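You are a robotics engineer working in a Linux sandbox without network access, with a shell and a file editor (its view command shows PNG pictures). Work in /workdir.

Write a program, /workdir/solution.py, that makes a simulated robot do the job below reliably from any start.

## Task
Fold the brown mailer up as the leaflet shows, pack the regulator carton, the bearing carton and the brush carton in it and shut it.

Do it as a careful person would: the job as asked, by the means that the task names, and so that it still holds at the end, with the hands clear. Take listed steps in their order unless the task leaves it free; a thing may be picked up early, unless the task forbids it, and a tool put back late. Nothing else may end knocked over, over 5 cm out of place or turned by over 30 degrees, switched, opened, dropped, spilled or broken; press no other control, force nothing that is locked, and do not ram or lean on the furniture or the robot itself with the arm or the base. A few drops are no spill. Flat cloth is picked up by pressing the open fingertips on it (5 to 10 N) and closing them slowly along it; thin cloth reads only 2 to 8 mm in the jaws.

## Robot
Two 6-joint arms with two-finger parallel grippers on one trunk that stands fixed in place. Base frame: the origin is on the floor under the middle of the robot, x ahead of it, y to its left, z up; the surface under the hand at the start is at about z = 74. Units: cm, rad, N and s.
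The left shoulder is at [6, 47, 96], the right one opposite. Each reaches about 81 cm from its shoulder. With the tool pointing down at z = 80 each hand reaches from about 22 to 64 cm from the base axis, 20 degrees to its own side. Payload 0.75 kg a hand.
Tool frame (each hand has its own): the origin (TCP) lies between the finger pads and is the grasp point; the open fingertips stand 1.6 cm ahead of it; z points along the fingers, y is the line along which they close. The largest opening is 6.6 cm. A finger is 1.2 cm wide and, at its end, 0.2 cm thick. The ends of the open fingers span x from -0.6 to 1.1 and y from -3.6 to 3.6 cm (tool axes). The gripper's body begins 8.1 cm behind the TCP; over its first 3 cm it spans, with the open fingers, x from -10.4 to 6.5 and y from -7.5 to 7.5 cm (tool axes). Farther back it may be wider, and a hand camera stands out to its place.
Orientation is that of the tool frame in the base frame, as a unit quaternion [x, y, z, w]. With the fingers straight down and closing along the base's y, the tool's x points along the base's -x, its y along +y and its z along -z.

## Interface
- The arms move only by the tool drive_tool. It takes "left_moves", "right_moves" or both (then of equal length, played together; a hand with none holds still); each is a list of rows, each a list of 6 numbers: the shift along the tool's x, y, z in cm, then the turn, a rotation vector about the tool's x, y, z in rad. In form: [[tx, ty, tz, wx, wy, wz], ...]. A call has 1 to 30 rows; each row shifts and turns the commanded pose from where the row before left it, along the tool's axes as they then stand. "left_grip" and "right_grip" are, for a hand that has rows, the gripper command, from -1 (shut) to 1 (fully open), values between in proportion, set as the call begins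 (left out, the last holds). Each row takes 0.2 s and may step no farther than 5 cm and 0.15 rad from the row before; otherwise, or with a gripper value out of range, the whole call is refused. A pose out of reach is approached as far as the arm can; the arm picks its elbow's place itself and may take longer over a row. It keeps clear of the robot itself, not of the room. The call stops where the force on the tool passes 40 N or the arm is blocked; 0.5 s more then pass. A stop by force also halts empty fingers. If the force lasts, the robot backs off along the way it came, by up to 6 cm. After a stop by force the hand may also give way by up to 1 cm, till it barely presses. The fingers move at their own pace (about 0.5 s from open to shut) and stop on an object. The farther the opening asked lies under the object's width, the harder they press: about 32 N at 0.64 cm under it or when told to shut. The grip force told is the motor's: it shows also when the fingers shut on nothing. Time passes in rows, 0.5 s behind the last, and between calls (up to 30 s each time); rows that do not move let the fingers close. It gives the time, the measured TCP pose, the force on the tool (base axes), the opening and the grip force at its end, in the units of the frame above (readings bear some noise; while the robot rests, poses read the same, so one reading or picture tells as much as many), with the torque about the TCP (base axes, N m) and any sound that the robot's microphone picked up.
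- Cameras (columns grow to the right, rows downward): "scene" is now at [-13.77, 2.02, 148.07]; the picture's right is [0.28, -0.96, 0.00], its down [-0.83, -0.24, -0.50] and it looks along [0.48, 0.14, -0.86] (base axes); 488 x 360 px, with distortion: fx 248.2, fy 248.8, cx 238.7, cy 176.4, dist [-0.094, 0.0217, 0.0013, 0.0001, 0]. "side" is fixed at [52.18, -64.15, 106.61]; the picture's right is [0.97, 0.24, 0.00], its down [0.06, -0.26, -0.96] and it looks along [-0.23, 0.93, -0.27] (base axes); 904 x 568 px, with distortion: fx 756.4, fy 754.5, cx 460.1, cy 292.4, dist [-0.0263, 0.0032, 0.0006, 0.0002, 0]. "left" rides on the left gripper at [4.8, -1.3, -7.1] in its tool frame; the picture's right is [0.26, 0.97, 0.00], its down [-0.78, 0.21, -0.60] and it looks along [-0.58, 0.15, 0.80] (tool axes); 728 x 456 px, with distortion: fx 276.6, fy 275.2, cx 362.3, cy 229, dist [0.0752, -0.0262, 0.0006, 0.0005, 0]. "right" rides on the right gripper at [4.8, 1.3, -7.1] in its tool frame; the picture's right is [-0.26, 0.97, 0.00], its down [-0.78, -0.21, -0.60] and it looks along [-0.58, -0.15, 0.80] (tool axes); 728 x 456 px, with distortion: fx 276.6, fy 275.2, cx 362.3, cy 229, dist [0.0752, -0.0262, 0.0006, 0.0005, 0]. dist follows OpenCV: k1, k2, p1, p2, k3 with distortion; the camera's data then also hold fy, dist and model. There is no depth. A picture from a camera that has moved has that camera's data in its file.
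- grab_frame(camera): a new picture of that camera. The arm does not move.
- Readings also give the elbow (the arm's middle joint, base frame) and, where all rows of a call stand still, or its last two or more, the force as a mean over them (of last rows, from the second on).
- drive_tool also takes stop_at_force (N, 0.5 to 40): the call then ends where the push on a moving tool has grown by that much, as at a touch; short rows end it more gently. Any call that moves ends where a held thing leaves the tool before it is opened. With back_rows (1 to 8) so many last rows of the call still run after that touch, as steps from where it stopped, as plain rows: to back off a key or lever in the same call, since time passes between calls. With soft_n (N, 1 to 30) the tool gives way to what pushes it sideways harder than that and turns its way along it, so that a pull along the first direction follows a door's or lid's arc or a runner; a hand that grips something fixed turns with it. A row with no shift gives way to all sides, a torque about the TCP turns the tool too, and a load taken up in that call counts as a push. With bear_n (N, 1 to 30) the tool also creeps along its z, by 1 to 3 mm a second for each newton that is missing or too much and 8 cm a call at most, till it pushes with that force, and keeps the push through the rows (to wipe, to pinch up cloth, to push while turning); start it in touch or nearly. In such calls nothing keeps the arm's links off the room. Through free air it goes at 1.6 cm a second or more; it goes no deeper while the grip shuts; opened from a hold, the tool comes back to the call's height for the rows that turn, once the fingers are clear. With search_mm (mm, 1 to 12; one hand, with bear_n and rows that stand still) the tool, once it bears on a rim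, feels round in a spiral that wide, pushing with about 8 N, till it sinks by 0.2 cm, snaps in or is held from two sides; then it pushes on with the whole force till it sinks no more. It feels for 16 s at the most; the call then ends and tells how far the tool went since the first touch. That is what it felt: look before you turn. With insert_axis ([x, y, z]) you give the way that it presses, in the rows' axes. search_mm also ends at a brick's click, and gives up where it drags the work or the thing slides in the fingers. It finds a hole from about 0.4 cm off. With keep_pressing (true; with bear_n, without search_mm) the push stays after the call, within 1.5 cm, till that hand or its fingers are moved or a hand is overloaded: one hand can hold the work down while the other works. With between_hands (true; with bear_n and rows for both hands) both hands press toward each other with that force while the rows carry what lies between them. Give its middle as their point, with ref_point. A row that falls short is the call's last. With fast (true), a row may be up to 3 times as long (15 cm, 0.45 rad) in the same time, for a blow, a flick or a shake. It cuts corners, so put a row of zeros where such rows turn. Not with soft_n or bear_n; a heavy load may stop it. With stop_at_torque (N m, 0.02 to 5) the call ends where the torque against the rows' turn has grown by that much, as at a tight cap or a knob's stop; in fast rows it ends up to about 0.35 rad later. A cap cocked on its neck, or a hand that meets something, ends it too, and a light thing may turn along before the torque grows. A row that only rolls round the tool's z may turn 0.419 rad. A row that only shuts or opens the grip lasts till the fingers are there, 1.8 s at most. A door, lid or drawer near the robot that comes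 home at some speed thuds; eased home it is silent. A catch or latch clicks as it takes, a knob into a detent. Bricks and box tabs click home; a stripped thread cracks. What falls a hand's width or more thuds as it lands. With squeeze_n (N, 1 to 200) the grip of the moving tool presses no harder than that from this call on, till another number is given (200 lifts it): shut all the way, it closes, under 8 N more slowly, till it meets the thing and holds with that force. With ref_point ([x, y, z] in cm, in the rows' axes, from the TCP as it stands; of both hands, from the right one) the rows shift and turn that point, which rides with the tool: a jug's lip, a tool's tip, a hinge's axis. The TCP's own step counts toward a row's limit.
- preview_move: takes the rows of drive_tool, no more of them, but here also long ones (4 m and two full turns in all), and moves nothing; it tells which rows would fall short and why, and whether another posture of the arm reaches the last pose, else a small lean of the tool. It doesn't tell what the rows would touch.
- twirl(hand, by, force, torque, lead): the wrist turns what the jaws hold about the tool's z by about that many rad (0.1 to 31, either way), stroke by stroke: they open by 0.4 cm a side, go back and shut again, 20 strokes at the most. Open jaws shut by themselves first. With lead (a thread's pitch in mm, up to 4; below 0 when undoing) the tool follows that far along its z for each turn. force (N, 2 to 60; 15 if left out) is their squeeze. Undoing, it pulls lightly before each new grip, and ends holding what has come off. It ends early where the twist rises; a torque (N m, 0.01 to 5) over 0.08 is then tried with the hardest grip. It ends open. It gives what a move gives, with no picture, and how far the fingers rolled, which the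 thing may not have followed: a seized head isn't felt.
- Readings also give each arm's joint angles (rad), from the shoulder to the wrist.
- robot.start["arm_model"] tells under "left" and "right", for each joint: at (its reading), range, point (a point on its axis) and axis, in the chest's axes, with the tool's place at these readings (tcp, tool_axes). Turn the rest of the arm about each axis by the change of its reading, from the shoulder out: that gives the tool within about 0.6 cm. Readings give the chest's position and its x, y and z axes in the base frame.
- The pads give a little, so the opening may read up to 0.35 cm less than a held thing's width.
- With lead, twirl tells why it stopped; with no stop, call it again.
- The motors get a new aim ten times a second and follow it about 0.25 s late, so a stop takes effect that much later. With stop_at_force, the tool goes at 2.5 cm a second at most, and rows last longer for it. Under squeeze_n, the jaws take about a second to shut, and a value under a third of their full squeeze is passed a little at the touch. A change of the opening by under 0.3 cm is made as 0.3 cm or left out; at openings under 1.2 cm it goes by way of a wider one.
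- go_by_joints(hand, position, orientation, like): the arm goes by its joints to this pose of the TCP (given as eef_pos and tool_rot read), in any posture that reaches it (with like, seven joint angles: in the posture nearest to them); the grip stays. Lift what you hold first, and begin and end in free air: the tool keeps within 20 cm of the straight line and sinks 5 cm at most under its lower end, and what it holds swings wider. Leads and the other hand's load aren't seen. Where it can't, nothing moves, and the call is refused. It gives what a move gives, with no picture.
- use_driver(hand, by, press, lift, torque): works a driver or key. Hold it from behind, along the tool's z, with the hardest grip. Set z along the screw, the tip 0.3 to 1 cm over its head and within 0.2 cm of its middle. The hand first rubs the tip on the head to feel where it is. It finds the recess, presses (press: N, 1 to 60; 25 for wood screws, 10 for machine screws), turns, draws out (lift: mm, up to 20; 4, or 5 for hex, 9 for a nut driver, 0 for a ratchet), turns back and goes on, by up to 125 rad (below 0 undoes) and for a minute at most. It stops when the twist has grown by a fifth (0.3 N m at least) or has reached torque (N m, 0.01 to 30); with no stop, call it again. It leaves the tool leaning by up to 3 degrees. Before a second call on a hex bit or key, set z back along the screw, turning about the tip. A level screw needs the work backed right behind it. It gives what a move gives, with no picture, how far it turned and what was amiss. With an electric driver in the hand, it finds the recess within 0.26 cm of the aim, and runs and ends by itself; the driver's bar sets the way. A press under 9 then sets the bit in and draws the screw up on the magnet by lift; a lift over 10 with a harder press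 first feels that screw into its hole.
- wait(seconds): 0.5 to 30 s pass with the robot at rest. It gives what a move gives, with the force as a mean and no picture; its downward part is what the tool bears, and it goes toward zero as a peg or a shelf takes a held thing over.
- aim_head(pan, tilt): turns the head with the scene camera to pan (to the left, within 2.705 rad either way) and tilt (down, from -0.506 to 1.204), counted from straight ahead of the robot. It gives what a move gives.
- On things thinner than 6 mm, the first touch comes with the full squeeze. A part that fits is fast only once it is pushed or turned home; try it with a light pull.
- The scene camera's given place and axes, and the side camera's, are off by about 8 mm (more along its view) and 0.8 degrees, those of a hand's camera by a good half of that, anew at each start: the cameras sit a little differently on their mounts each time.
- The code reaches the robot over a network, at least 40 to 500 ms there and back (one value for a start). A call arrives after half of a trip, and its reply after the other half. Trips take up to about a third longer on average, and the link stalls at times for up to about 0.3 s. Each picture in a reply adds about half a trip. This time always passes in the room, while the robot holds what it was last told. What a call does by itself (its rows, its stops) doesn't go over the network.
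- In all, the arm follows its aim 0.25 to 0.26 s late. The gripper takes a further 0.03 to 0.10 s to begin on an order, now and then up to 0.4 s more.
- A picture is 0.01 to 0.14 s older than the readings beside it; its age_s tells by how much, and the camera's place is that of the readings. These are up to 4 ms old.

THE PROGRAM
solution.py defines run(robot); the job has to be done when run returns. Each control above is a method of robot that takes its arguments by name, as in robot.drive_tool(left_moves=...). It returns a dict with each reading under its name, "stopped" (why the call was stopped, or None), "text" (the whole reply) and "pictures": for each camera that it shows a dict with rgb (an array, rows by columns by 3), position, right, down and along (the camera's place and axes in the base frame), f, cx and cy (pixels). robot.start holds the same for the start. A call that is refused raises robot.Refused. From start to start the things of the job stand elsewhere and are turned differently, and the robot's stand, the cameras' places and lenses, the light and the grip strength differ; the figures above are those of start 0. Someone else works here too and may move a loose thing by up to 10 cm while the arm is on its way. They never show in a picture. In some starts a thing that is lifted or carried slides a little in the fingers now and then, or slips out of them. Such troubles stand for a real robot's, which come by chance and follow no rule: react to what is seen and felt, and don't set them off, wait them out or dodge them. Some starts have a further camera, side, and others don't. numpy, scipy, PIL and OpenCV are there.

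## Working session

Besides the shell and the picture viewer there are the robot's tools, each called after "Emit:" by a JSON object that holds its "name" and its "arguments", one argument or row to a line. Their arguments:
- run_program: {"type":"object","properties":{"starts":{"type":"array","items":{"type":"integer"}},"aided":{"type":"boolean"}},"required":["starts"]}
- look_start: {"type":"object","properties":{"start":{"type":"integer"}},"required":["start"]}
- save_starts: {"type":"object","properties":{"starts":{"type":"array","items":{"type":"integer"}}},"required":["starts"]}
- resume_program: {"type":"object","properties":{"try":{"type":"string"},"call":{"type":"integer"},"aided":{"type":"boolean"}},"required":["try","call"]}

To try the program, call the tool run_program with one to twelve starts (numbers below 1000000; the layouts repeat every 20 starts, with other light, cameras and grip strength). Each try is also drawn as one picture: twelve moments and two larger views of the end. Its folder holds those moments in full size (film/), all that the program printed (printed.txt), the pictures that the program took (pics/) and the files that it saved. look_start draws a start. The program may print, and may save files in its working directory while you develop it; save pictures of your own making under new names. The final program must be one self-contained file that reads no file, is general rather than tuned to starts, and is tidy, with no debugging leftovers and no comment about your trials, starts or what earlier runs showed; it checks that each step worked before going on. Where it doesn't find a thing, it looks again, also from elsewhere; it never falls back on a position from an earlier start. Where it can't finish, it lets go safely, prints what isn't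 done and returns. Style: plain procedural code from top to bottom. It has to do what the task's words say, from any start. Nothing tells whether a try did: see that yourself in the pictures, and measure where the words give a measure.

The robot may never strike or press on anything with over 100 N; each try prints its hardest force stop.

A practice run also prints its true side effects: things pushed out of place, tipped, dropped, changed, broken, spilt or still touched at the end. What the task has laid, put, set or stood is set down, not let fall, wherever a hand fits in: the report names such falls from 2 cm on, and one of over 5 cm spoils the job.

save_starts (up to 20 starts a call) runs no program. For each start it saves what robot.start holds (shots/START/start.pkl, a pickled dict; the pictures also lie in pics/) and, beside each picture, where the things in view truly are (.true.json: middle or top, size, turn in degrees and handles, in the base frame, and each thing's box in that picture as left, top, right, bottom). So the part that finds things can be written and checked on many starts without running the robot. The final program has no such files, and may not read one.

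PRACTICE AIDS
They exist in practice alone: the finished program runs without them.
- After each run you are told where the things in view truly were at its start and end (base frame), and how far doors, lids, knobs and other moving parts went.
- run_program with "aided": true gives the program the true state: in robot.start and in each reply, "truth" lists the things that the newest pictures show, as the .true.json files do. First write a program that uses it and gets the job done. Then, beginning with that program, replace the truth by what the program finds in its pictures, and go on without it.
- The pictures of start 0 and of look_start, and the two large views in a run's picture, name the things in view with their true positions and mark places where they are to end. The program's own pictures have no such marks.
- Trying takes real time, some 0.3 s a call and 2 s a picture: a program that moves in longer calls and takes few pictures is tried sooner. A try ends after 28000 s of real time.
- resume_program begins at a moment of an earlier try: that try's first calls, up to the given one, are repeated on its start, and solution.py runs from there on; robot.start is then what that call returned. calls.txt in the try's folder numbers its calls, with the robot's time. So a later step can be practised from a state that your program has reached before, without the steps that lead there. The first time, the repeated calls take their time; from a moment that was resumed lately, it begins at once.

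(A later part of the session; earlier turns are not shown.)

```bash
cd /workdir && cat steps.py
```

```text
from mot import *
from geo import *
U_, V_ = V(1, 0, 0), V(0, 1, 0)
BACK, FRONT = V(0, 5.65, 0.15), V(0, -5.65, 0.15)
LIDS = ('back', 'lid', 'wingL', 'tuck', 'wingR', 'backearL', 'backearR')
def goto(robot, h, t, grip=None):
    move(robot, {h: swing(h, t)}, {} if grip is None else {h: grip}, step=4.0, free=True)
def jaws(w): return min(1.0, w / 3.3 - 1)
def hold(robot, h, u, v, R, force=32):
    S['touching'][h] = ('base',)
    move(robot, {h: [at(V(u, v, 3), R), at(V(u, v, 1.2), R)]}, {h: -1}, free=True)
    move(robot, {h: [at(V(u, v, 0.5), R, (0, 0, -8))]}, step=0.4)
    feel(robot, h, -UP * force)
def let_go(robot, h, up=3):
    move(robot, {h: [tip(h), lifted(tip(h), up)]}, free=True); S['touching'][h] = ()
def leaning(out, tilt, mount, aside=0):
    c, s = cs(tilt); z = -(out * s + UP * c); x = np.cross(UP, out); x = -x * np.sign(x @ mount)
    return turn(np.cross(UP, -x), aside) @ np.column_stack([x, np.cross(z, x), z])
def across(R, out): return -R[:, 1] * np.sign(R[:, 1] @ out)
def swung(t, hinge, axis, a):
    M = turn(axis, a); return hinge + M @ (t[0] - hinge), M @ t[1]
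def width(h): return S['r'][h + '_grip_width']
def fold_over(robot, h, edge, out, length, R, w, upto, late=np.eye(3)):
    centre = edge + across(R, out) * w / 2
    move(robot, {h: [at(centre + 0.9 * out + 0.1 * UP, R, -3 * UP)]}, step=0.45); feel(robot, h, -4 * UP)
    base = edge + UP * (local(tip(h)[0])[2] - centre[2])
    def way(a, away=0):
        c, s = cs(a); f = np.interp(a, (30, 60), (4, 0)) * (away == 0); r = length + away - np.interp(a, (0, 40, 80), (0.4, 0.7, 1.3))
        off = np.interp(a, (40, 90), (0, 0.2)); M = between((base, np.eye(3)), (base, late), np.interp(a, (80, 140), (0, 1)))[1]
        return at(base + out * (r * c + off * s - length) + UP * (r * s - off * c + 0.2 * (1 - c)) + M @ across(R, out) * w / 2, M @ R, -f * out)
    move(robot, {h: [(*way(0)[:2], way(0)[2] - 4 * UP)] + [way(a) for a in (8, 16, 24, 32, 40)]}, step=0.5); rep('40')
    move(robot, {h: [way(a) for a in np.linspace(40, upto, 2 + int((upto - 40) / 9))[1:]]}, step=1.2); rep(upto)
    return way
def on_wall(side, a, r, u, off):
    c, s = cs(a)
    return V(u, side * (5.65 + r * c + off * s), 0.15 + r * s - off * c)
def descend(robot, h, t, heights, grip=None):
    for z in heights: move(robot, {h: [lifted(t, z)]}, {} if grip is None else {h: grip}, step=1.0, free=True)
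    note('   down', (tip(h)[0] - lifted(t, z)[0]) @ rz(S['box'][2]))
def normal(side, a): return V(0, -side * cs(a)[1], cs(a)[0])
def crease(robot, h, side, goal):
    for force in (14, 22, 28, 31, 31, 31, 31, 31, 31, 31):
        p = local(tip(h)[0]); a = np.degrees(np.arctan2(p[2] - 0.35, side * p[1] - 5.65))
        if a > goal: break
        feel(robot, h, rz(S['box'][2]) @ normal(side, a) * force)
        assert np.linalg.norm(local(tip(h)[0]) - p) < 1.5
        rep(f"{force} {a:.0f} {local(tip(h)[0]).round(1)} F {S['r'][h + '_contact_force']}", 'front', 'back')
def overfold_back(robot, top=156):
    h = 'left'
    way = lambda a, r, tilt, u=-4.5, off=0.6: at(on_wall(1, a, r, u, off), tool(h, np.interp(a, (35, 80), (3, 12)), tilt, 90), normal(1, a) * np.clip(a - 55, 0, 120) * 0.27 / r)
    first = S['ang']['back'] - 2; behind = on_wall(1, first, 18, -4.5, 0)[1] + 4
    goto(robot, h, at(V(-7, 5, 27), tool(h, 0, 60, 90)), -1); move(robot, {h: [at(V(-4.5, behind, 26), tool(h, 0, 72, 90)), at(V(-4.5, behind, 19), tool(h, 0, 76, 90)), way(first, 17, 78, off=2.5)]}, free=True); S['moving'] = LIDS
    path = [(65, 17, 78), (80, 17, 80), (95, 17, 80), (108, 17, 72), (120, 16, 62), (130, 13, 52), (136, 9.5, 40), (141, 6.8, 30)]
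    move(robot, {h: [way(first, 17, 78)] + [way(*p) for p in path]}, step=2); rep('152'); S['ang'].update(back=152); snap('d1')
    move(robot, {h: [way(147, 6.5, 25, off=0.35)]}, step=0.5); crease(robot, h, 1, 151); rep('top'); S['ang'].update(back=top); snap('d2')
    move(robot, {h: [tip(h)] + [way(*p) for p in path[:0:-1]] + [way(72, 17, 78), way(72, 21, 70, -11, 2)]}, step=2, free=True); rep('free')
    S['ang'].update(back=85); S['moving'] = (); move(robot, {h: [at(V(-17, 2, 23), tool(h, 0, 50, 90))]}, free=True)
def fold_front(robot, top=156):
    h = 'left'; R = leaning(-V_, 5, -U_); edge = V(4, -12.55, 0)
    goto(robot, h, at(V(-20, -6, 20), tool(h, 0, 20, 60))); goto(robot, h, at(V(-12, -9, 14), R)); goto(robot, h, at(V(4, -9, 8), R))
    S['moving'] = ('front', 'frontearL', 'frontearR')
    way = fold_over(robot, h, edge, -V_, 6.9, R, 6.0, 110); S['ang'].update(front=110); snap('f0')
    move(robot, {h: [way(a) for a in range(100, 49, -10)] + [lifted(way(45), 6)]}, free=True); rep('free'); S['ang'].update(front=52)
    R = leaning(-V_, 12, -U_); way = lambda a, r=6.0, off=0.5: at(on_wall(-1, a, r, 4, off), R, normal(-1, a) * np.clip(a - 50, 0, 120) * 0.27 / r)
    goto(robot, h, at(V(4, -13, 9), R), -1)
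    move(robot, {h: [at(V(4, -13, 3), R), at(V(4, -11.2, 3), R), at(V(4, -9.6, 4.6), R)] + [way(a) for a in range(80, 141, 10)]}, step=1.5); rep('150')
    move(robot, {h: [way(148, off=0.3)]}, step=0.5); crease(robot, h, -1, 146); rep('top'); S['ang'].update(front=top); snap('f1')
    move(robot, {h: [tip(h)] + [way(a) for a in range(140, 69, -10)] + [at(V(4, -10, 10), R)]}, step=1.5, free=True); rep('free'); S['ang'].update(front=85); S['moving'] = ()
def on_ear(h, side, e, r, off, z):
    c, n = cs(e)
    return V(sign(h) * (8.5 + r * c + off * n), side * (5.8 - r * n + off * c), z)
def push_ear(robot, h, side, top=160):
    name = ('back' if side > 0 else 'front') + 'ear' + h[0].upper(); S['moving'] = (name,); wall = name[:-4]
    def way(e, r=4.3, off=0.75):
        f = lambda *y: np.interp(e, (30, 90, 120, 160), y)
        R = tool(h, f(5, -10, -14, -15), 58, 76) if side > 0 else tool(h, f(-20, -10, 0, 8), f(48, 54, 57, 54), f(60, 75, 80, 100))
        z = 3.4 if side > 0 else 2.9
        return at(on_ear(h, side, e, r, off, z) + V_ * side * z * f(0.1, 0.12, 0.25, 0.4), R, -V(sign(h) * cs(e)[1], side * cs(e)[0], 0) * np.interp(e, (0, 155), (0, 2.5)))
    goto(robot, h, lifted(way(-20 * (side > 0), 12, 1), 5), -1)
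    first = -42 if side > 0 else -20
    move(robot, {h: [way(first, 8, 1.5) if side > 0 else way(0, 9, 3.6), way(first, 4.4, 1.5)]}); snap(name + '0')
    for part in ((first, first / 2, 0, 15, 30), (45, 60, 75, 90), (105, 120, 135), (145, top)):
        move(robot, {h: [way(e) for e in part]}, step=1.0); rep(part[-1], wall); S['ang'][name] = part[-1]; snap(name + str(part[-1]))
    move(robot, {h: [way(e) for e in (140, 120, 100, 80)] + [lifted(way(80, 4, 9), 3)]}, step=1.5, free=True); rep('free', wall); S['ang'][name] = 88; S['moving'] = ()
def home(robot, h, grip=None):
    goto(robot, h, at(V(sign(h) * 22, -3, 14), tool(h, 0, 12, 90)), grip)
def hold_front(robot, h, u=5.0, force=18):
    s = sign(h); R = leaning(-V_, 0, s * U_, 0); R = turn(V_, s * 17) @ R; p = V(s * u, -5.65, 4.8); S['touching'][h] = ('front',)
    goto(robot, h, at(p + V(s * 2, -1, 9), R), jaws(4))
    move(robot, {h: [at(p + V(0, -0.5, 0), R)]}, free=True)
    move(robot, {h: [at(p, R)] * 5}, {h: -1}); rep(f'held {width(h)}')
    feel(robot, h, -UP * force); rep('pressed')
def raise_side(robot, h):
    s = sign(h); out = s * U_; N = h[0].upper(); S['moving'] = ('outer' + N, 'top' + N, 'inner' + N)
    edge = V(s * 23.18, -1.2, 0); R = leaning(out, 0, -V_)
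    held = lambda a: at(V(s * (8.82 + 6.9 * cs(a)[0] + 0.68 * cs(a)[0]), -2.2, 3.6 + 6.9 * cs(a)[1] + 0.68 * cs(45 + a / 2)[1]), R)
    for attempt in range(3):
        goto(robot, h, at(edge - 3 * out + 8 * UP, R), 1)
        move(robot, {h: [at(V(s * u, -2.2, z), R) for u, z in ((20.8, 5), (20.8, 1.0), (19.0, 1.6), (17.8, 2.9))]}, {h: 1}, step=1.5, free=True); rep('low', 'wall')
        move(robot, {h: [held(0)]}, step=1); move(robot, {h: [held(0)] * 5}, {h: -1}); rep(f'pinch {width(h)} {local(tip(h)[0]).round(1)}', 'wall')
        if 'fake' in S or width(h) > 0.05: break
        move(robot, {h: [tip(h)] * 3 + [lifted(tip(h), 5)]}, {h: 1}, free=True)
    else: raise ValueError('no side')
    move(robot, {h: [held(a) for a in (10, 20, 30, 40, 50, 60)]}, step=1); rep('60', 'wall', 'ear')
    move(robot, {h: [held(a) for a in (70, 80, 90)]}, step=1); rep('90', 'wall', 'ear'); snap('s0')
    move(robot, {h: [held(a) for a in (75, 60, 45)]}, step=1)
    move(robot, {h: [held(45)] * 3 + [(held(45)[0] + rz(S['box'][2]) @ V(s * 2, 0, 5), held(45)[1])]}, {h: 1}, free=True); rep('free', 'wall', 'ear')
    S['ang'].update({'outer' + N: 40, 'top' + N: 12, 'inner' + N: 12}); S['moving'] = ()
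def roll_side(robot, h):
    s = sign(h); out = s * U_; N = h[0].upper(); parts = ('outer' + N, 'top' + N, 'inner' + N)
    def way(u, z, tilt, w=6.6, f=(0, 0, 0)):
        R = tool(h, 0, tilt, 178)
        return at(V(s * u, -2.4, z) - across(R, out * cs(tilt)[0] - UP * cs(tilt)[1]) * w / 2, R, f)
    say = lambda t: rep(f"{t} w {width(h)} {S['r'][h + '_finger_force']} {local(tip(h)[0]).round(1)}", 'wall', 'ear')
    goto(robot, h, at(V(s * 24, -3, 17), tool(h, 0, 12, 90))); goto(robot, h, way(21, 11, 8), 1); S['moving'] = parts
    move(robot, {h: [way(19, 9.3, 10), way(14, 10.2, 16), way(10, 10.3, 17), way(6.5, 9.9, 17)]}, step=1.2); say('first'); S['ang'].update(zip(parts, (90, 21, 21))); snap('r0')
    move(robot, {h: [way(5.3, 9.5, 17), way(4.3, 8.7, 17), way(3.7, 7.6, 17)]}, step=0.6); say('flat'); S['ang'].update(zip(parts, (90, 45, 45))); snap('r1')
    for u, z, tilt, w in ((3.6, 5.8, 12, 5.7), (4.2, 3.6, 6, 4.8), (5.0, 2.3, 2, 4.0), (5.8, 1.6, 0, 3.2)):
        move(robot, {h: [way(u, z, tilt, w)] * 2}, {h: jaws(w)}, step=0.7); say(w)
    z = local(tip(h)[0])[2]
    move(robot, {h: [way(7.0, z + 0.2, 0, 2.0), way(7.9, z + 0.5, 0, 1.0), way(7.9, z + 0.7, 0, 1.0)]}, {h: -1}); say('shut')
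    move(robot, {h: [way(7.9, z + 0.7, 0, 1.0)] * 2}); say('wait')
    S['ang'].update(zip(parts, (90, 90, 90))); snap('r4')
    move(robot, {h: [way(7.9, z + 0.7, 0, 1.0)] * 3}, {h: -1}, squeeze_n=8); say('eased')
    for dz in (0.2, -0.3, -0.8):
        move(robot, {h: [way(7.9, z + dz, 0, 1.0, -UP * 8)]}, step=0.3); say('down')
        if 'click' in S['r']['text']: break
    move(robot, {h: [way(7.9, 2.2, 0, 1)] * 3}, {h: jaws(3.5)}, squeeze_n=200); say('opened')
    move(robot, {h: [way(7.9, 12, 0, 1)]}, free=True); rep('free'); S['moving'] = ()
def right_back(robot, h, top=94):
    way = lambda a, u=5.0: at(on_wall(1, a, 20.5, sign(h) * u, 0.6), tool(h, np.interp(a, (50, 80), (-8, 10)), 82, 90), normal(1, a) * np.clip(a - 60, 0, 120) * 0.012)
    goto(robot, h, at(V(sign(h) * 24, 4, 22), tool(h, 0, 45, 90)), -1); goto(robot, h, way(52, 15)); S['moving'] = LIDS
    move(robot, {h: [way(52)] + [way(a) for a in (60, 75, 88, top)]}, step=2); rep('pushed'); S['ang'].update(back=90)
    move(robot, {h: [way(88), way(76), way(70), way(70, 15)]}, step=2, free=True); rep('free', 'wall'); S['ang'].update(back=85); S['moving'] = ()
    goto(robot, h, at(V(sign(h) * 24, 2, 22), tool(h, 0, 45, 90)))
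def seat(robot, h, u=8.5):
    s = sign(h); R = tool(h, 0, 0, 178); N = h[0].upper(); S['moving'] = ('outer' + N, 'top' + N, 'inner' + N)
    move(robot, {h: [at(V(s * u, -2.2, 9), R)] * 3}, {h: -1}, free=True)
    move(robot, {h: [at(V(s * u, -2.2, 7.3), R, -4 * UP)]}, step=0.5); rep(f'on {local(tip(h)[0]).round(2)}', 'wall')
    for f in (10, 20): feel(robot, h, -UP * f); rep(f'{f} {local(tip(h)[0]).round(2)}', 'wall')
    let_go(robot, h, 4); rep('seated', 'wall'); S['moving'] = ()
def leave_front(robot, h):
    t = tip(h); move(robot, {h: [t] * 3 + [lifted(t, 0, 6)]}, {h: jaws(3)}, free=True); S['touching'][h] = (); rep('left alone')
def on(name, p, R, f=(0, 0, 0), **ang):
    M, t = fold(name, {'back': 90, **ang}); return at(M @ p + t, M @ R, f)
def on_tuck(h, t, u=4.5, f=(0, 0, 0), a=0):
    return on('tuck', V(sign(h) * u, 26.7, 0.15), leaning(sign(h) * U_, 90, -V_), f, tuck=t, lid=a)
def beside(robot, h, grip=None):
    goto(robot, h, at(V(sign(h) * 22, 2, 19), tool(h, 0, 50, 90)), grip)
def take_tuck(robot, h, t):
    goto(robot, h, at(V(sign(h) * 24, 2, 21), tool(h, 0, 40, 0)), 1); goto(robot, h, on_tuck(h, t, 16)); S['moving'] = LIDS
    move(robot, {h: [on_tuck(h, t)]}, free=True); move(robot, {h: [on_tuck(h, t)] * 5}, {h: -1}); rep(f'tuck {width(h)}', 'lid', 'tuck')
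def crease_tuck(robot, h):
    for part in ((45, 60, 75, 90), (100, 112, 120), (90, 70, 45)):
        move(robot, {h: [on_tuck(h, t, f=-6 * UP) for t in part]}, step=1); rep(part[-1], 'lid', 'tuck'); S['ang']['tuck'] = part[-1]; snap(f't{part[-1]}')
def dip_lid(robot, h):
    S['moving'] = LIDS
    for part in ((8, 16), (24, 32), (40, 50), (58, 66), (50, 40, 30)):
        move(robot, {h: [on_tuck(h, 48, f=-3 * UP, a=a) for a in part]}, step=1); rep(f"{part[-1]} {S['r'][h + '_contact_force']}", 'lid', 'tuck'); S['ang']['lid'] = part[-1]; snap(f'a{part[-1]}')
def leave_tuck(robot, h, t, a=0):
    move(robot, {h: [on_tuck(h, t, a=a)] * 3 + [on_tuck(h, t, 17, a=a)]}, {h: jaws(4)}, free=True); rep('left tuck', 'lid', 'tuck')
def fold_wing(robot, h, lasts=(1.9,)):
    s = sign(h); N = 'wing' + h[0].upper(); R = leaning(s * U_, 90, V_); S['moving'] = (N,)
    def way(a, w=6.6, d=4.7, off=0.3):
        c, n = cs(a); return on('lid', V(s * (7.7 + d * c + off * n), 19.0, 0.15 + d * n - off * c - w / 2), R)
    say = lambda t: rep(f"{t} w {width(h)} {S['r'][h + '_finger_force']} {local(tip(h)[0]).round(1)}", 'lid', 'tuck')
    goto(robot, h, way(-10, d=12), 1); move(robot, {h: [way(-22)]}, free=True); snap('w0')
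    for part in ((-10, 0, 15, 30), (45, 60, 75), (90, 105, 118)):
        move(robot, {h: [way(a) for a in part]}, step=0.8); say(part[-1]); S['ang'][N] = part[-1]
    snap('w1')
    for a, w in ((122, 4.9), (135, 3.9), (147, 3.0)):
        move(robot, {h: [way(a, w)] * 2}, {h: jaws(w)}, step=0.7); say(a)
    for w in lasts:
        end = on('lid', V(s * 3.2, 19.0, w / 2), R)
        move(robot, {h: [end] * 3}, {h: jaws(w)}); say('squeezed'); S['ang'][N] = 160; snap('w2')
        move(robot, {h: [way(135), way(110), way(90), way(75)]}, {h: 1}, step=1); say('back')
        if w != lasts[-1]: move(robot, {h: [way(90), way(105), way(118), way(130)]}, step=1)
    move(robot, {h: [way(20, d=12)]}, free=True); S['ang'][N] = 92; S['moving'] = ()
def pointing(back, mount):
    z = -unit(back); x = -unit(mount - z * (mount @ z)); return np.column_stack([x, np.cross(z, x), z])
def track(robot, h, path, step=0.8, most=2.0, say=None):
    extra = np.zeros(3)
    for t in path:
        move(robot, {h: [(t[0] + extra, *t[1:])]}, step=step); miss = t[0] - tip(h)[0]
        extra = extra + 0.8 * miss; extra *= min(1, most / (np.linalg.norm(extra) + 1e-9))
        if say: rep(f"{local(tip(h)[0]).round(1)} miss {(miss @ rz(S['box'][2])).round(1)} F {S['r'][h + '_contact_force']}", *say)
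def shut(robot, h):
    s = sign(h); S['moving'] = ('lid', 'tuck', 'wingL', 'wingR'); w = 4.0; far = 3.4
    spot = lambda n, v, a, t, off=0.15: (lambda M, d: M @ V(0, v, -off) + d)(*fold(n, dict(back=90, lid=a, tuck=t)))
    fork = lambda lean: turn(U_, lean) @ tool(h, 0, 20, 90)
    def way(a, t, off=0.15):
        c, n = cs(t); front = spot('tuck', 23.51 + far, a, t, off)
        d = spot('lid', 23.51 - np.sqrt(w ** 2 - (far * n) ** 2) + far * c, a, t) - front
        lean = max(0, np.degrees(np.arctan2(d[2], d[1])))
        return at(front + V(0, *cs(lean)) * w / 2, fork(lean))
    goto(robot, h, at(V(s * 14, -3, 22), fork(0)), jaws(w)); goto(robot, h, way(33, 43, 3))
    track(robot, h, [way(*p) for p in ((33, 43, 1), (33, 48), (33, 66), (35, 84), (38, 100), (42, 110), (47, 116), (54, 117), (62, 116), (70, 113))], say=('lid', 'tuck'))
    S['ang'].update(lid=70, tuck=113); snap('c70'); S['ang'].update(tuck=105)
    top = lambda a, lean, w, f=0: at(spot('lid', 20.0, a, 0) - V(0, *cs(lean)) * w / 2, fork(lean), -UP * f)
    move(robot, {h: [top(70, 12, 4)]}, step=0.7); rep('up', 'lid', 'tuck')
    move(robot, {h: [top(72, 0, 6.6)]}, {h: 1}, step=0.7); rep('open', 'lid', 'tuck')
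    for a in (80, 87, 92):
        move(robot, {h: [top(a, 0, 6.6, 3)]}, step=0.5); rep(f"{a} {S['r'][h + '_contact_force']}", 'lid', 'tuck'); S['ang'].update(lid=a)
    move(robot, {h: [top(94, 0, 6.6, 12)]}, step=0.3); rep(f"pressed {local(tip(h)[0]).round(1)} {S['r'][h + '_contact_force']}", 'lid', 'tuck')
    let_go(robot, h, 5); rep('free', 'lid', 'tuck')
def hold_rim(robot, h):
    s = sign(h); R = tool(h, -5, 58, 90); S['touching'][h] = tuple(n + h[0].upper() for n in ('outer', 'top', 'inner', 'frontear', 'backear'))
    goto(robot, h, at(V(s * 18, -1, 13), R), -1)
    track(robot, h, [at(V(s * 10.5, -1, 9), R), at(V(s * 8.4, -1, 8.3), R), at(V(s * 8.3, -1, 8.0), R)], step=1.5, say=('lid',))
    move(robot, {h: [(aim(h)[0] - 0.6 * UP, aim(h)[1], -5 * UP)]}, step=0.3)
    feel(robot, h, rz(S['box'][2]) @ V(-s * 3, 0, -16)); rep(f'rim {local(tip(h)[0]).round(2)}', 'lid')
def rock(robot, h, edge, out, mount, upto=48, aside=0):
    R = leaning(out, 2.4, mount, aside); axis = np.cross(out, UP); p = edge + 0.5 * out + across(R, out) * 3.3
    descend(robot, h, at(p, R), (3, 1.9, 1.0), 1)
    move(robot, {h: [at(p + 0.1 * UP, R, -4 * UP)]}, step=0.45); feel(robot, h, -17 * UP)
    level = local(tip(h)[0]), R; heel = level[0] + across(R, out) * 3.45
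    way = lambda a: at(*swung(level, heel, axis, a), -17 * UP - 3 * out)
    move(robot, {h: [aim(h)] * 3}, {h: -1}, squeeze_n=13); rep(f"squeezed {(level[0] - p).round(2)} w {width(h)} {S['r'][h + '_finger_force']}")
    move(robot, {h: [way(a) for a in np.linspace(0, upto, 13)[1:]]}); gripped = width(h) > 5.2
    rep(f"{upto} {(local(tip(h)[0]) - local(way(upto)[0])).round(2)} w {width(h)} {S['r'][h + '_finger_force']}")
    move(robot, {h: [way(upto)[:2]] * 2 + [lifted(way(upto), 2.5), at(p + 6 * UP, R)]}, {h: 1}, squeeze_n=200, free=True); rep('set')
    return gripped
```

```bash
cd /workdir && cat pack.py
```

```text
from first import *
PACKING = V(32.5, 2, -np.pi / 2)
TRAY = dict(front=90, back=90, **{n + s: 90 for n in ('outer', 'top', 'inner', 'frontear', 'backear') for s in 'LR'})
SLOTS = {'regulator': (-2.2, 0.1, 0.3), 'bearing': (-2.8, -1.5, 2.3), 'brush': (3.1, -0.8, 0.3)}
def paint(image, P, value=1):
    cv2.fillConvexPoly(image, cv2.convexHull(((P[:, 1::-1] - GRID[0, 0, 1::-1]) * 8).round().astype(np.int32)), value, shift=2)
def grown(image, r):
    return cv2.dilate(image, cv2.getStructuringElement(cv2.MORPH_ELLIPSE, (int(4 * r) | 1,) * 2))
def map_cartons(but=None):
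    S['heights'] = S['relief'].copy()
    for kind, spot in S['cartons'].items():
        if kind != but: paint(S['heights'], cuboid(kind, spot), CARTONS[kind][2])
def spy(robot, name, kind, near=None):
    pic = shoot(robot, name)
    if 'fake' in S: return S['fake'].cartons[kind]
    got = find_carton(name, pic, kind, near); log_carton(name, pic, kind, got)
    if not got or got[1] < (0.25 if name in SIDE else -0.15): return None
    period = np.pi / 2 if kind == 'bearing' else np.pi
    return got[0] if near is None else got[0] + UP * period * round((near[2] - got[0][2]) / period)
def log_carton(name, pic, kind, got):
    n = S['views'] = S.get('views', 0) + 1; im = pic['rgb'][:, :, ::-1].copy(); T = S['T'].get(kind + ' carton')
    pickle.dump((name, pic, kind, S['box'], S['fix'], S['T']), open(f'view_{n:03d}.pkl', 'wb'))
    if got: cv2.polylines(im, [(cv2.convexHull(lens(name, pic)[0](cuboid(kind, got[0])).astype(np.float32)) * 4).astype(np.int32)], True, (0, 0, 255), 1, cv2.LINE_AA, 2)
    cv2.putText(im, f"{n} {name} {kind}", (5, 20), 0, 0.6, (255, 255, 255), 2); cv2.imwrite(f'view_{n:03d}.jpg', im)
    note('  view', n, name, kind, *((got[0] * (1, 1, 57.3), float(got[1])) if got else ()), 'true', T and (T['centre'], T['yaw']))
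def seek(robot, kind):
    for h in SIDE: visit(robot, h, aside(h), 1)
    spot = spy(robot, 'scene', kind)
    for h, yaw in (('right', 0), ('left', 0), ('right', -35), ('left', 35)):
        if spot is None:
            visit(robot, h, (aside(h)[0] + V(6, -8 * SIDE[h], 0), SQUARE @ tool(h, -40 - yaw * SIDE[h], 50, 90))); spot = spy(robot, h, kind); visit(robot, h, aside(h))
    if spot is None: raise Stuck(f'the {kind} carton is not to be seen')
    S['cartons'][kind] = spot
def list_cartons(robot):
    S['cartons'] = {}; S['relief'] = S['heights']
    for kind, size in CARTONS.items():
        seek(robot, kind)
        S['relief'][(np.linalg.norm(GRID[..., :2] - S['cartons'][kind][:2] - (0.8, 0), axis=-1) < np.hypot(*size[:2]) / 2 + 1.8) & (S['relief'] < 3)] = 0
def astride(yaw, lean, mount, tilt=0):
    along = V(np.cos(yaw), np.sin(yaw), 0)
    return turn(along, tilt) @ pointing(UP * cs(lean)[0] + along * cs(lean)[1], along * mount)
def workable(h, t, mailer, spare=1.3):
    return all(reaches(h, x, spare) and room(x) > 0.9 and gap(h, x, mailer) > 0.8 for x in (t, over(t)))
def over(t): return lifted(t, 3, 5)
def grasps(kind, spot, mailer, square=False):
    map_cartons(kind); skews = {'regulator': (0,), 'bearing': (0, -10, 10), 'brush': (0, -12, 12, -22, 22)}[kind]
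    ways = product(*([(0,)] * 3 if square else [(0, 12, 22, 30, 38, 45), skews, (0, -8, 8)]), range(0, 4, 1 if kind == 'bearing' else 2), (-1, 1), SIDE)
    for lean, skew, tilt, quarter, mount, h in sorted(ways, key=lambda w: w[0] + 2 * abs(w[1]) + 4 * abs(w[2])):
        yaw = spot[2] + np.radians(90 * quarter + skew); R = astride(yaw, lean, mount, tilt)
        off = (1.6 * mount * (kind == 'regulator') + 0.7 * mount * (kind == 'brush')) if lean == 0 else -0.7 * cs(lean)[1]
        t = V(spot[0] + off * np.cos(yaw), spot[1] + off * np.sin(yaw), TABLE + 0.65 + 0.5 * cs(lean)[1]), R
        if workable(h, t, mailer) and height_at(t[0] + np.outer((-1, 1), R[:, 1]) * (CARTONS[kind][1] / 2 + 0.8), S['heights']).max() < 1.5 + S.get('crowded', 0):
            yield dict(hand=h, pose=t, yaw=yaw, lean=lean, mount=mount, tilt=tilt, off=off)
def put_pose(grasp, spot):
    p = V(spot[0] + grasp['off'] * np.cos(spot[2]), spot[1] + grasp['off'] * np.sin(spot[2]), grasp['pose'][0][2])
    return p, astride(spot[2], grasp['lean'], grasp['mount'], grasp['tilt'])
def free_spots(kind, banned):
    map_cartons(kind); taken = grown(((S['heights'] > 0.5) | (banned > 0)).astype(np.uint8), np.hypot(*CARTONS[kind][:2]) / 2 + 1)
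    return GRID[::3, ::3][taken[::3, ::3] == 0][:, :2]
def find_put(grasp, spots, mailer, later):
    h = grasp['hand']; far = np.linalg.norm(spots - shoulder(h)[:2], axis=1); ok = far < 58.5 + 21 * cs(grasp['lean'])[1]
    cost = np.linalg.norm(spots - grasp['pose'][0][:2], axis=1) + 0.7 * np.maximum(far - 54, 0) + 0.3 * grasp['lean'] + 99 * ~ok
    for i in np.argsort(cost)[:min(40, ok.sum())]:
        facing = np.arctan2(*(shoulder(h)[:2] - spots[i])[::-1])
        for yaw in facing + np.radians((0, 30, -30, 60, -60, 90, -90, 135, -135, 180)):
            spot = V(*spots[i], yaw); t = put_pose(grasp, spot)
            if workable(h, t, mailer, 2) and later(h, t, spot): return dict(grasp, goal=spot, cost=cost[i])
def route(h, t, mailer, load=0):
    start = aim(h)[:2]; high = lambda x, z: (V(*x[0][:2], max(x[0][2], z)), x[1]); best = (-99, [t])
    between_ = (shoulder(h) + unit((start[0] + t[0] - 2 * shoulder(h)) * (1, 1, 0)) * 42) * (1, 1, 0) + UP * 90, aside(h)[1]
    for stops in ([t], [high(start, 88), high(t, 88), t], [between_, t], [high(start, 90), aside(h), t]):
        if not all(reaches(h, x, 0.5) for x in stops[:-1]): continue
        qs = [S['aim'][h]] + [solve(h, x) for x in stops]
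        path = [tip_of(h, a + (b - a) * k) for a, b in zip(qs, qs[1:]) for k in np.linspace(0, 1, 2 + int(abs(b - a).max() / 0.09))[1:]]
        worst = min(min(room(x), gap(h, x, mailer, load), x[0][2] - TABLE - height_at(x[0][None], S['heights'])[0] - load / 3) for x in path)
        if worst > best[0] + 0.2: best = worst, path
        if worst > 0.8: break
    note('   route', float(best[0])); return best[1]
def travel(robot, h, t, grip=None, load=0):
    return move(robot, {h: route(h, t, mailer_points(), load) + [t[:2]]}, {} if grip is None else {h: grip}, step=4.0, free=True)
def holding(h, kind): return 'fake' in S or abs(width(h) - CARTONS[kind][1] + 0.1) < 0.55
def clear_of(robot, h):
    g = OTHER[h]
    if np.linalg.norm(tip(g)[0] - aside(g)[0]) > 4: travel(robot, g, aside(g), 1)
def approach(robot, kind, plan):
    for _ in range(5):
        spot = S['cartons'][kind]; job = plan(spot)
        if job is None: return None
        h = job['hand']; clear_of(robot, h); map_cartons(); travel(robot, h, over(job['pose']), 1)
        seen = spy(robot, h, kind, spot)
        if seen is None: travel(robot, h, aside(h)); seek(robot, kind); continue
        S['cartons'][kind] = seen; job = plan(seen)
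        if job and job['hand'] == h and np.linalg.norm(over(job['pose'])[0] - tip(h)[0]) < 2.5 and Rot.from_matrix(job['pose'][1].T @ tip(h)[1]).magnitude() < 0.5: return job
    raise Stuck(f'no steady view of the {kind} carton')
def pick(robot, kind, grasp):
    h, t = grasp['hand'], grasp['pose']
    descend(robot, h, t, (3.5, 2.0, 0.9, 0), jaws(CARTONS[kind][1] + 2.2)); miss = tip(h)[0] - t[0]
    if miss[2] < 0.6:
        move(robot, {h: [tip(h)] * 6}, {h: -1}, squeeze_n=25); grasp['pose'] = (V(*t[0][:2], tip(h)[0][2]), t[1]); note('   pick', kind, 'miss', miss, 'w', width(h), *[(k, grasp[k]) for k in ('hand', 'lean', 'mount', 'tilt')])
        if holding(h, kind) and move(robot, {h: [lifted(t, 4)]}, step=1.2, free=True) and holding(h, kind): return True
    note('   pick failed', miss, width(h))
    move(robot, {h: [tip(h)] * 3 + [over(t)]}, {h: 1}, squeeze_n=200, free=True); return False
def put(robot, kind, h, t, ways):
    arrived = travel(robot, h, ways[0], load=CARTONS[kind][0] / 2) and move(robot, {h: ways}, step=2.5, free=True)
    if not holding(h, kind):
        note('   lost', kind, width(h)); move(robot, {h: [tip(h)]}, {h: 1}, squeeze_n=200, free=True); return False
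    if not arrived: raise Stuck(f'the way with the {kind} carton is blocked')
    top = ways[-1][0][2] - t[0][2]; descend(robot, h, t, [top - 1.2] + [z for z in (3.5, 1.5, 0.6, -0.15) if z < top - 2])
    done = holding(h, kind); note('   put', kind, tip(h)[0] - t[0], width(h), S['r'][h + '_contact_force'])
    move(robot, {h: [aim(h)] * 3 + [lifted(t, 2)]}, {h: jaws(CARTONS[kind][1] + 0.6)}, step=1, squeeze_n=200); move(robot, {h: ways[::-1]}, free=True)
    if 'fake' in S: S['fake'].cartons[kind] = S['next']
    return done
def rake_plan(kind, spot, mailer):
    map_cartons(kind)
    for lean in (35, 42, 48):
        for swing_ in (0, 15, -15, 30, -30):
            for h in SIDE:
                yaw = np.arctan2(*(shoulder(h)[:2] - spot[:2])[::-1]) + np.radians(swing_); along = V(np.cos(yaw), np.sin(yaw), 0)
                a, b, c = CARTONS[kind]; skew = spot[2] - yaw
                depth = min(a / 2 / max(abs(np.cos(skew)), 0.01), b / 2 / max(abs(np.sin(skew)), 0.01)) + 1.8 * min(abs(np.tan(skew)), 1 / max(abs(np.tan(skew)), 0.01))
                t = V(*spot[:2], TABLE + c - 0.35) - along * (depth + 2.4), astride(yaw, lean, -1)
                lane = np.array([cuboid(kind, spot)[::2] + along * d for d in (2, 4, 6, 8)])
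                if workable(h, t, mailer, 1.0) and height_at(lane, S['heights']).max() < 0.5: return dict(hand=h, pose=t, along=along, yaw=yaw, lean=lean)
def rake(robot, kind):
    job = approach(robot, kind, lambda spot: rake_plan(kind, spot, mailer_points()))
    if job is None: raise Stuck(f'the {kind} carton is out of reach')
    h, t = job['hand'], job['pose']; note('   rake', kind, job['lean'])
    descend(robot, h, t, (3, 1.5, 0.4), jaws(2.6)); p = t[0]
    move(robot, {h: [(p, t[1])] + [(p + job['along'] * d - 0.3 * UP, astride(job['yaw'], job['lean'] - d, -1)) for d in (2, 9)]}, step=0.8)
    move(robot, {h: [lifted(aim(h), 3), over(aim(h))]}, {h: 1}, free=True); S['cartons'][kind] = S['cartons'][kind] + job['along'] * 7
    if 'fake' in S: S['fake'].cartons[kind] = S['cartons'][kind]
    seen = spy(robot, h, kind, S['cartons'][kind])
    if seen is not None: S['cartons'][kind] = seen
def shift_carton(robot, kind, banned, later):
    def plan(spot):
        mailer = mailer_points(); spots = free_spots(kind, banned); kinds = {}
        for grasp in grasps(kind, spot, mailer): kinds.setdefault((grasp['hand'], grasp['lean'], grasp['mount']), grasp)
        jobs = [find_put(grasp, spots, mailer, later) for grasp in kinds.values()]
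        return min(filter(None, jobs), key=lambda job: job['cost'], default=None)
    job = approach(robot, kind, plan)
    if job is None: return rake(robot, kind)
    if pick(robot, kind, job):
        t = put_pose(job, job['goal']); S['next'] = job['goal']; note('   to', job['goal'] * (1, 1, 57.3))
        if put(robot, kind, job['hand'], t, [lifted(t, 4)]): S['cartons'][kind] = job['goal']
def swept():
    zone = np.zeros(GRID.shape[:2], np.uint8); box = S['box'] if tuck_in_reach() else HANDY
    stops = [(S['box'], 1), (box, 1), (V(*NEAR[:2], box[2]), 1), (NEAR, 0), (FOLDING, 0)]
    if box is HANDY: paint(zone, V(*product((20, 27), (-5, 3), (0,))) @ rz(S['box'][2]).T + V(*S['box'][:2], 0))
    for (a, low), (b, _) in zip(stops, stops[1:]):
        for box in np.linspace(a, b, 16):
            for name in PANELS:
                if low or name not in LIDS: paint(zone, corners(name, {'tuck': 80}) @ rz(box[2]).T + V(*box[:2], 0))
    for u, v0, v1 in ((25.5, -6.5, 6.5), (16.5, -15, 10.5)):
        paint(zone, V((-u, v0, 0), (u, v0, 0), (u, v1, 0), (-u, v1, 0)) @ SQUARE.T + V(*FOLDING[:2], 0))
    return zone
def clear_bench(robot):
    list_cartons(robot); zone = swept(); tray = mailer_points(PACKING, TRAY)
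    lid = zone.copy()
    for name in PANELS: paint(lid, corners(name, {}) @ rz(S['box'][2]).T + V(*S['box'][:2], 0))
    for _ in range(8):
        handy = lambda kind, spot: any(grasps(kind, spot, tray))
        todo = [kind for kind, spot in S['cartons'].items() if height_at(cuboid(kind, spot), grown(zone, 0.8)).max() > 0.5 or not handy(kind, spot)]
        if not todo: break
        kind = min(todo, key=lambda k: min(np.linalg.norm(S['cartons'][k][:2] - shoulder(h)[:2]) for h in SIDE)); note('clear', kind, todo)
        shift_carton(robot, kind, lid, lambda h, t, spot: workable(h, t, tray))
    else: raise Stuck('the cartons lie in the way of the mailer')
    for h in SIDE: clear_of(robot, h)
    map_cartons()
def pack(robot, kind):
    def upright(spot): return next(grasps(kind, spot, mailer_points(), True), None)
    for _ in range(7):
        job = approach(robot, kind, upright)
        if job is None:
            zone = np.zeros(GRID.shape[:2], np.uint8); paint(zone, V(*product((-11, 11), (-8, 8), (0,))) @ rz(S['box'][2]).T + V(*S['box'][:2], 0))
            shift_carton(robot, kind, zone, lambda h, t, spot: workable(h, (t[0], astride(spot[2], 0, -1)), mailer_points(), 3)); continue
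        h = job['hand']
        if not pick(robot, kind, job): continue
        u, v, z = SLOTS[kind]; S['box'] = S['boxes'][h]; R = leaning(U_, 0, -V_); S['next'] = V(0, 0, 0); v -= abs(job['off']); low = job['pose'][0][2] - TABLE
        ways = [at(V(sign(h) * 19, -3, low + 4), R), at(V(sign(h) * 16, -3, low + 8.3), R), at(V(u, v, low + 8.3), R)]
        if put(robot, kind, h, at(V(u, v, z + low), R), ways): del S['cartons'][kind]; rep('packed ' + kind); return
    raise Stuck(f'the {kind} carton is not packed')
```

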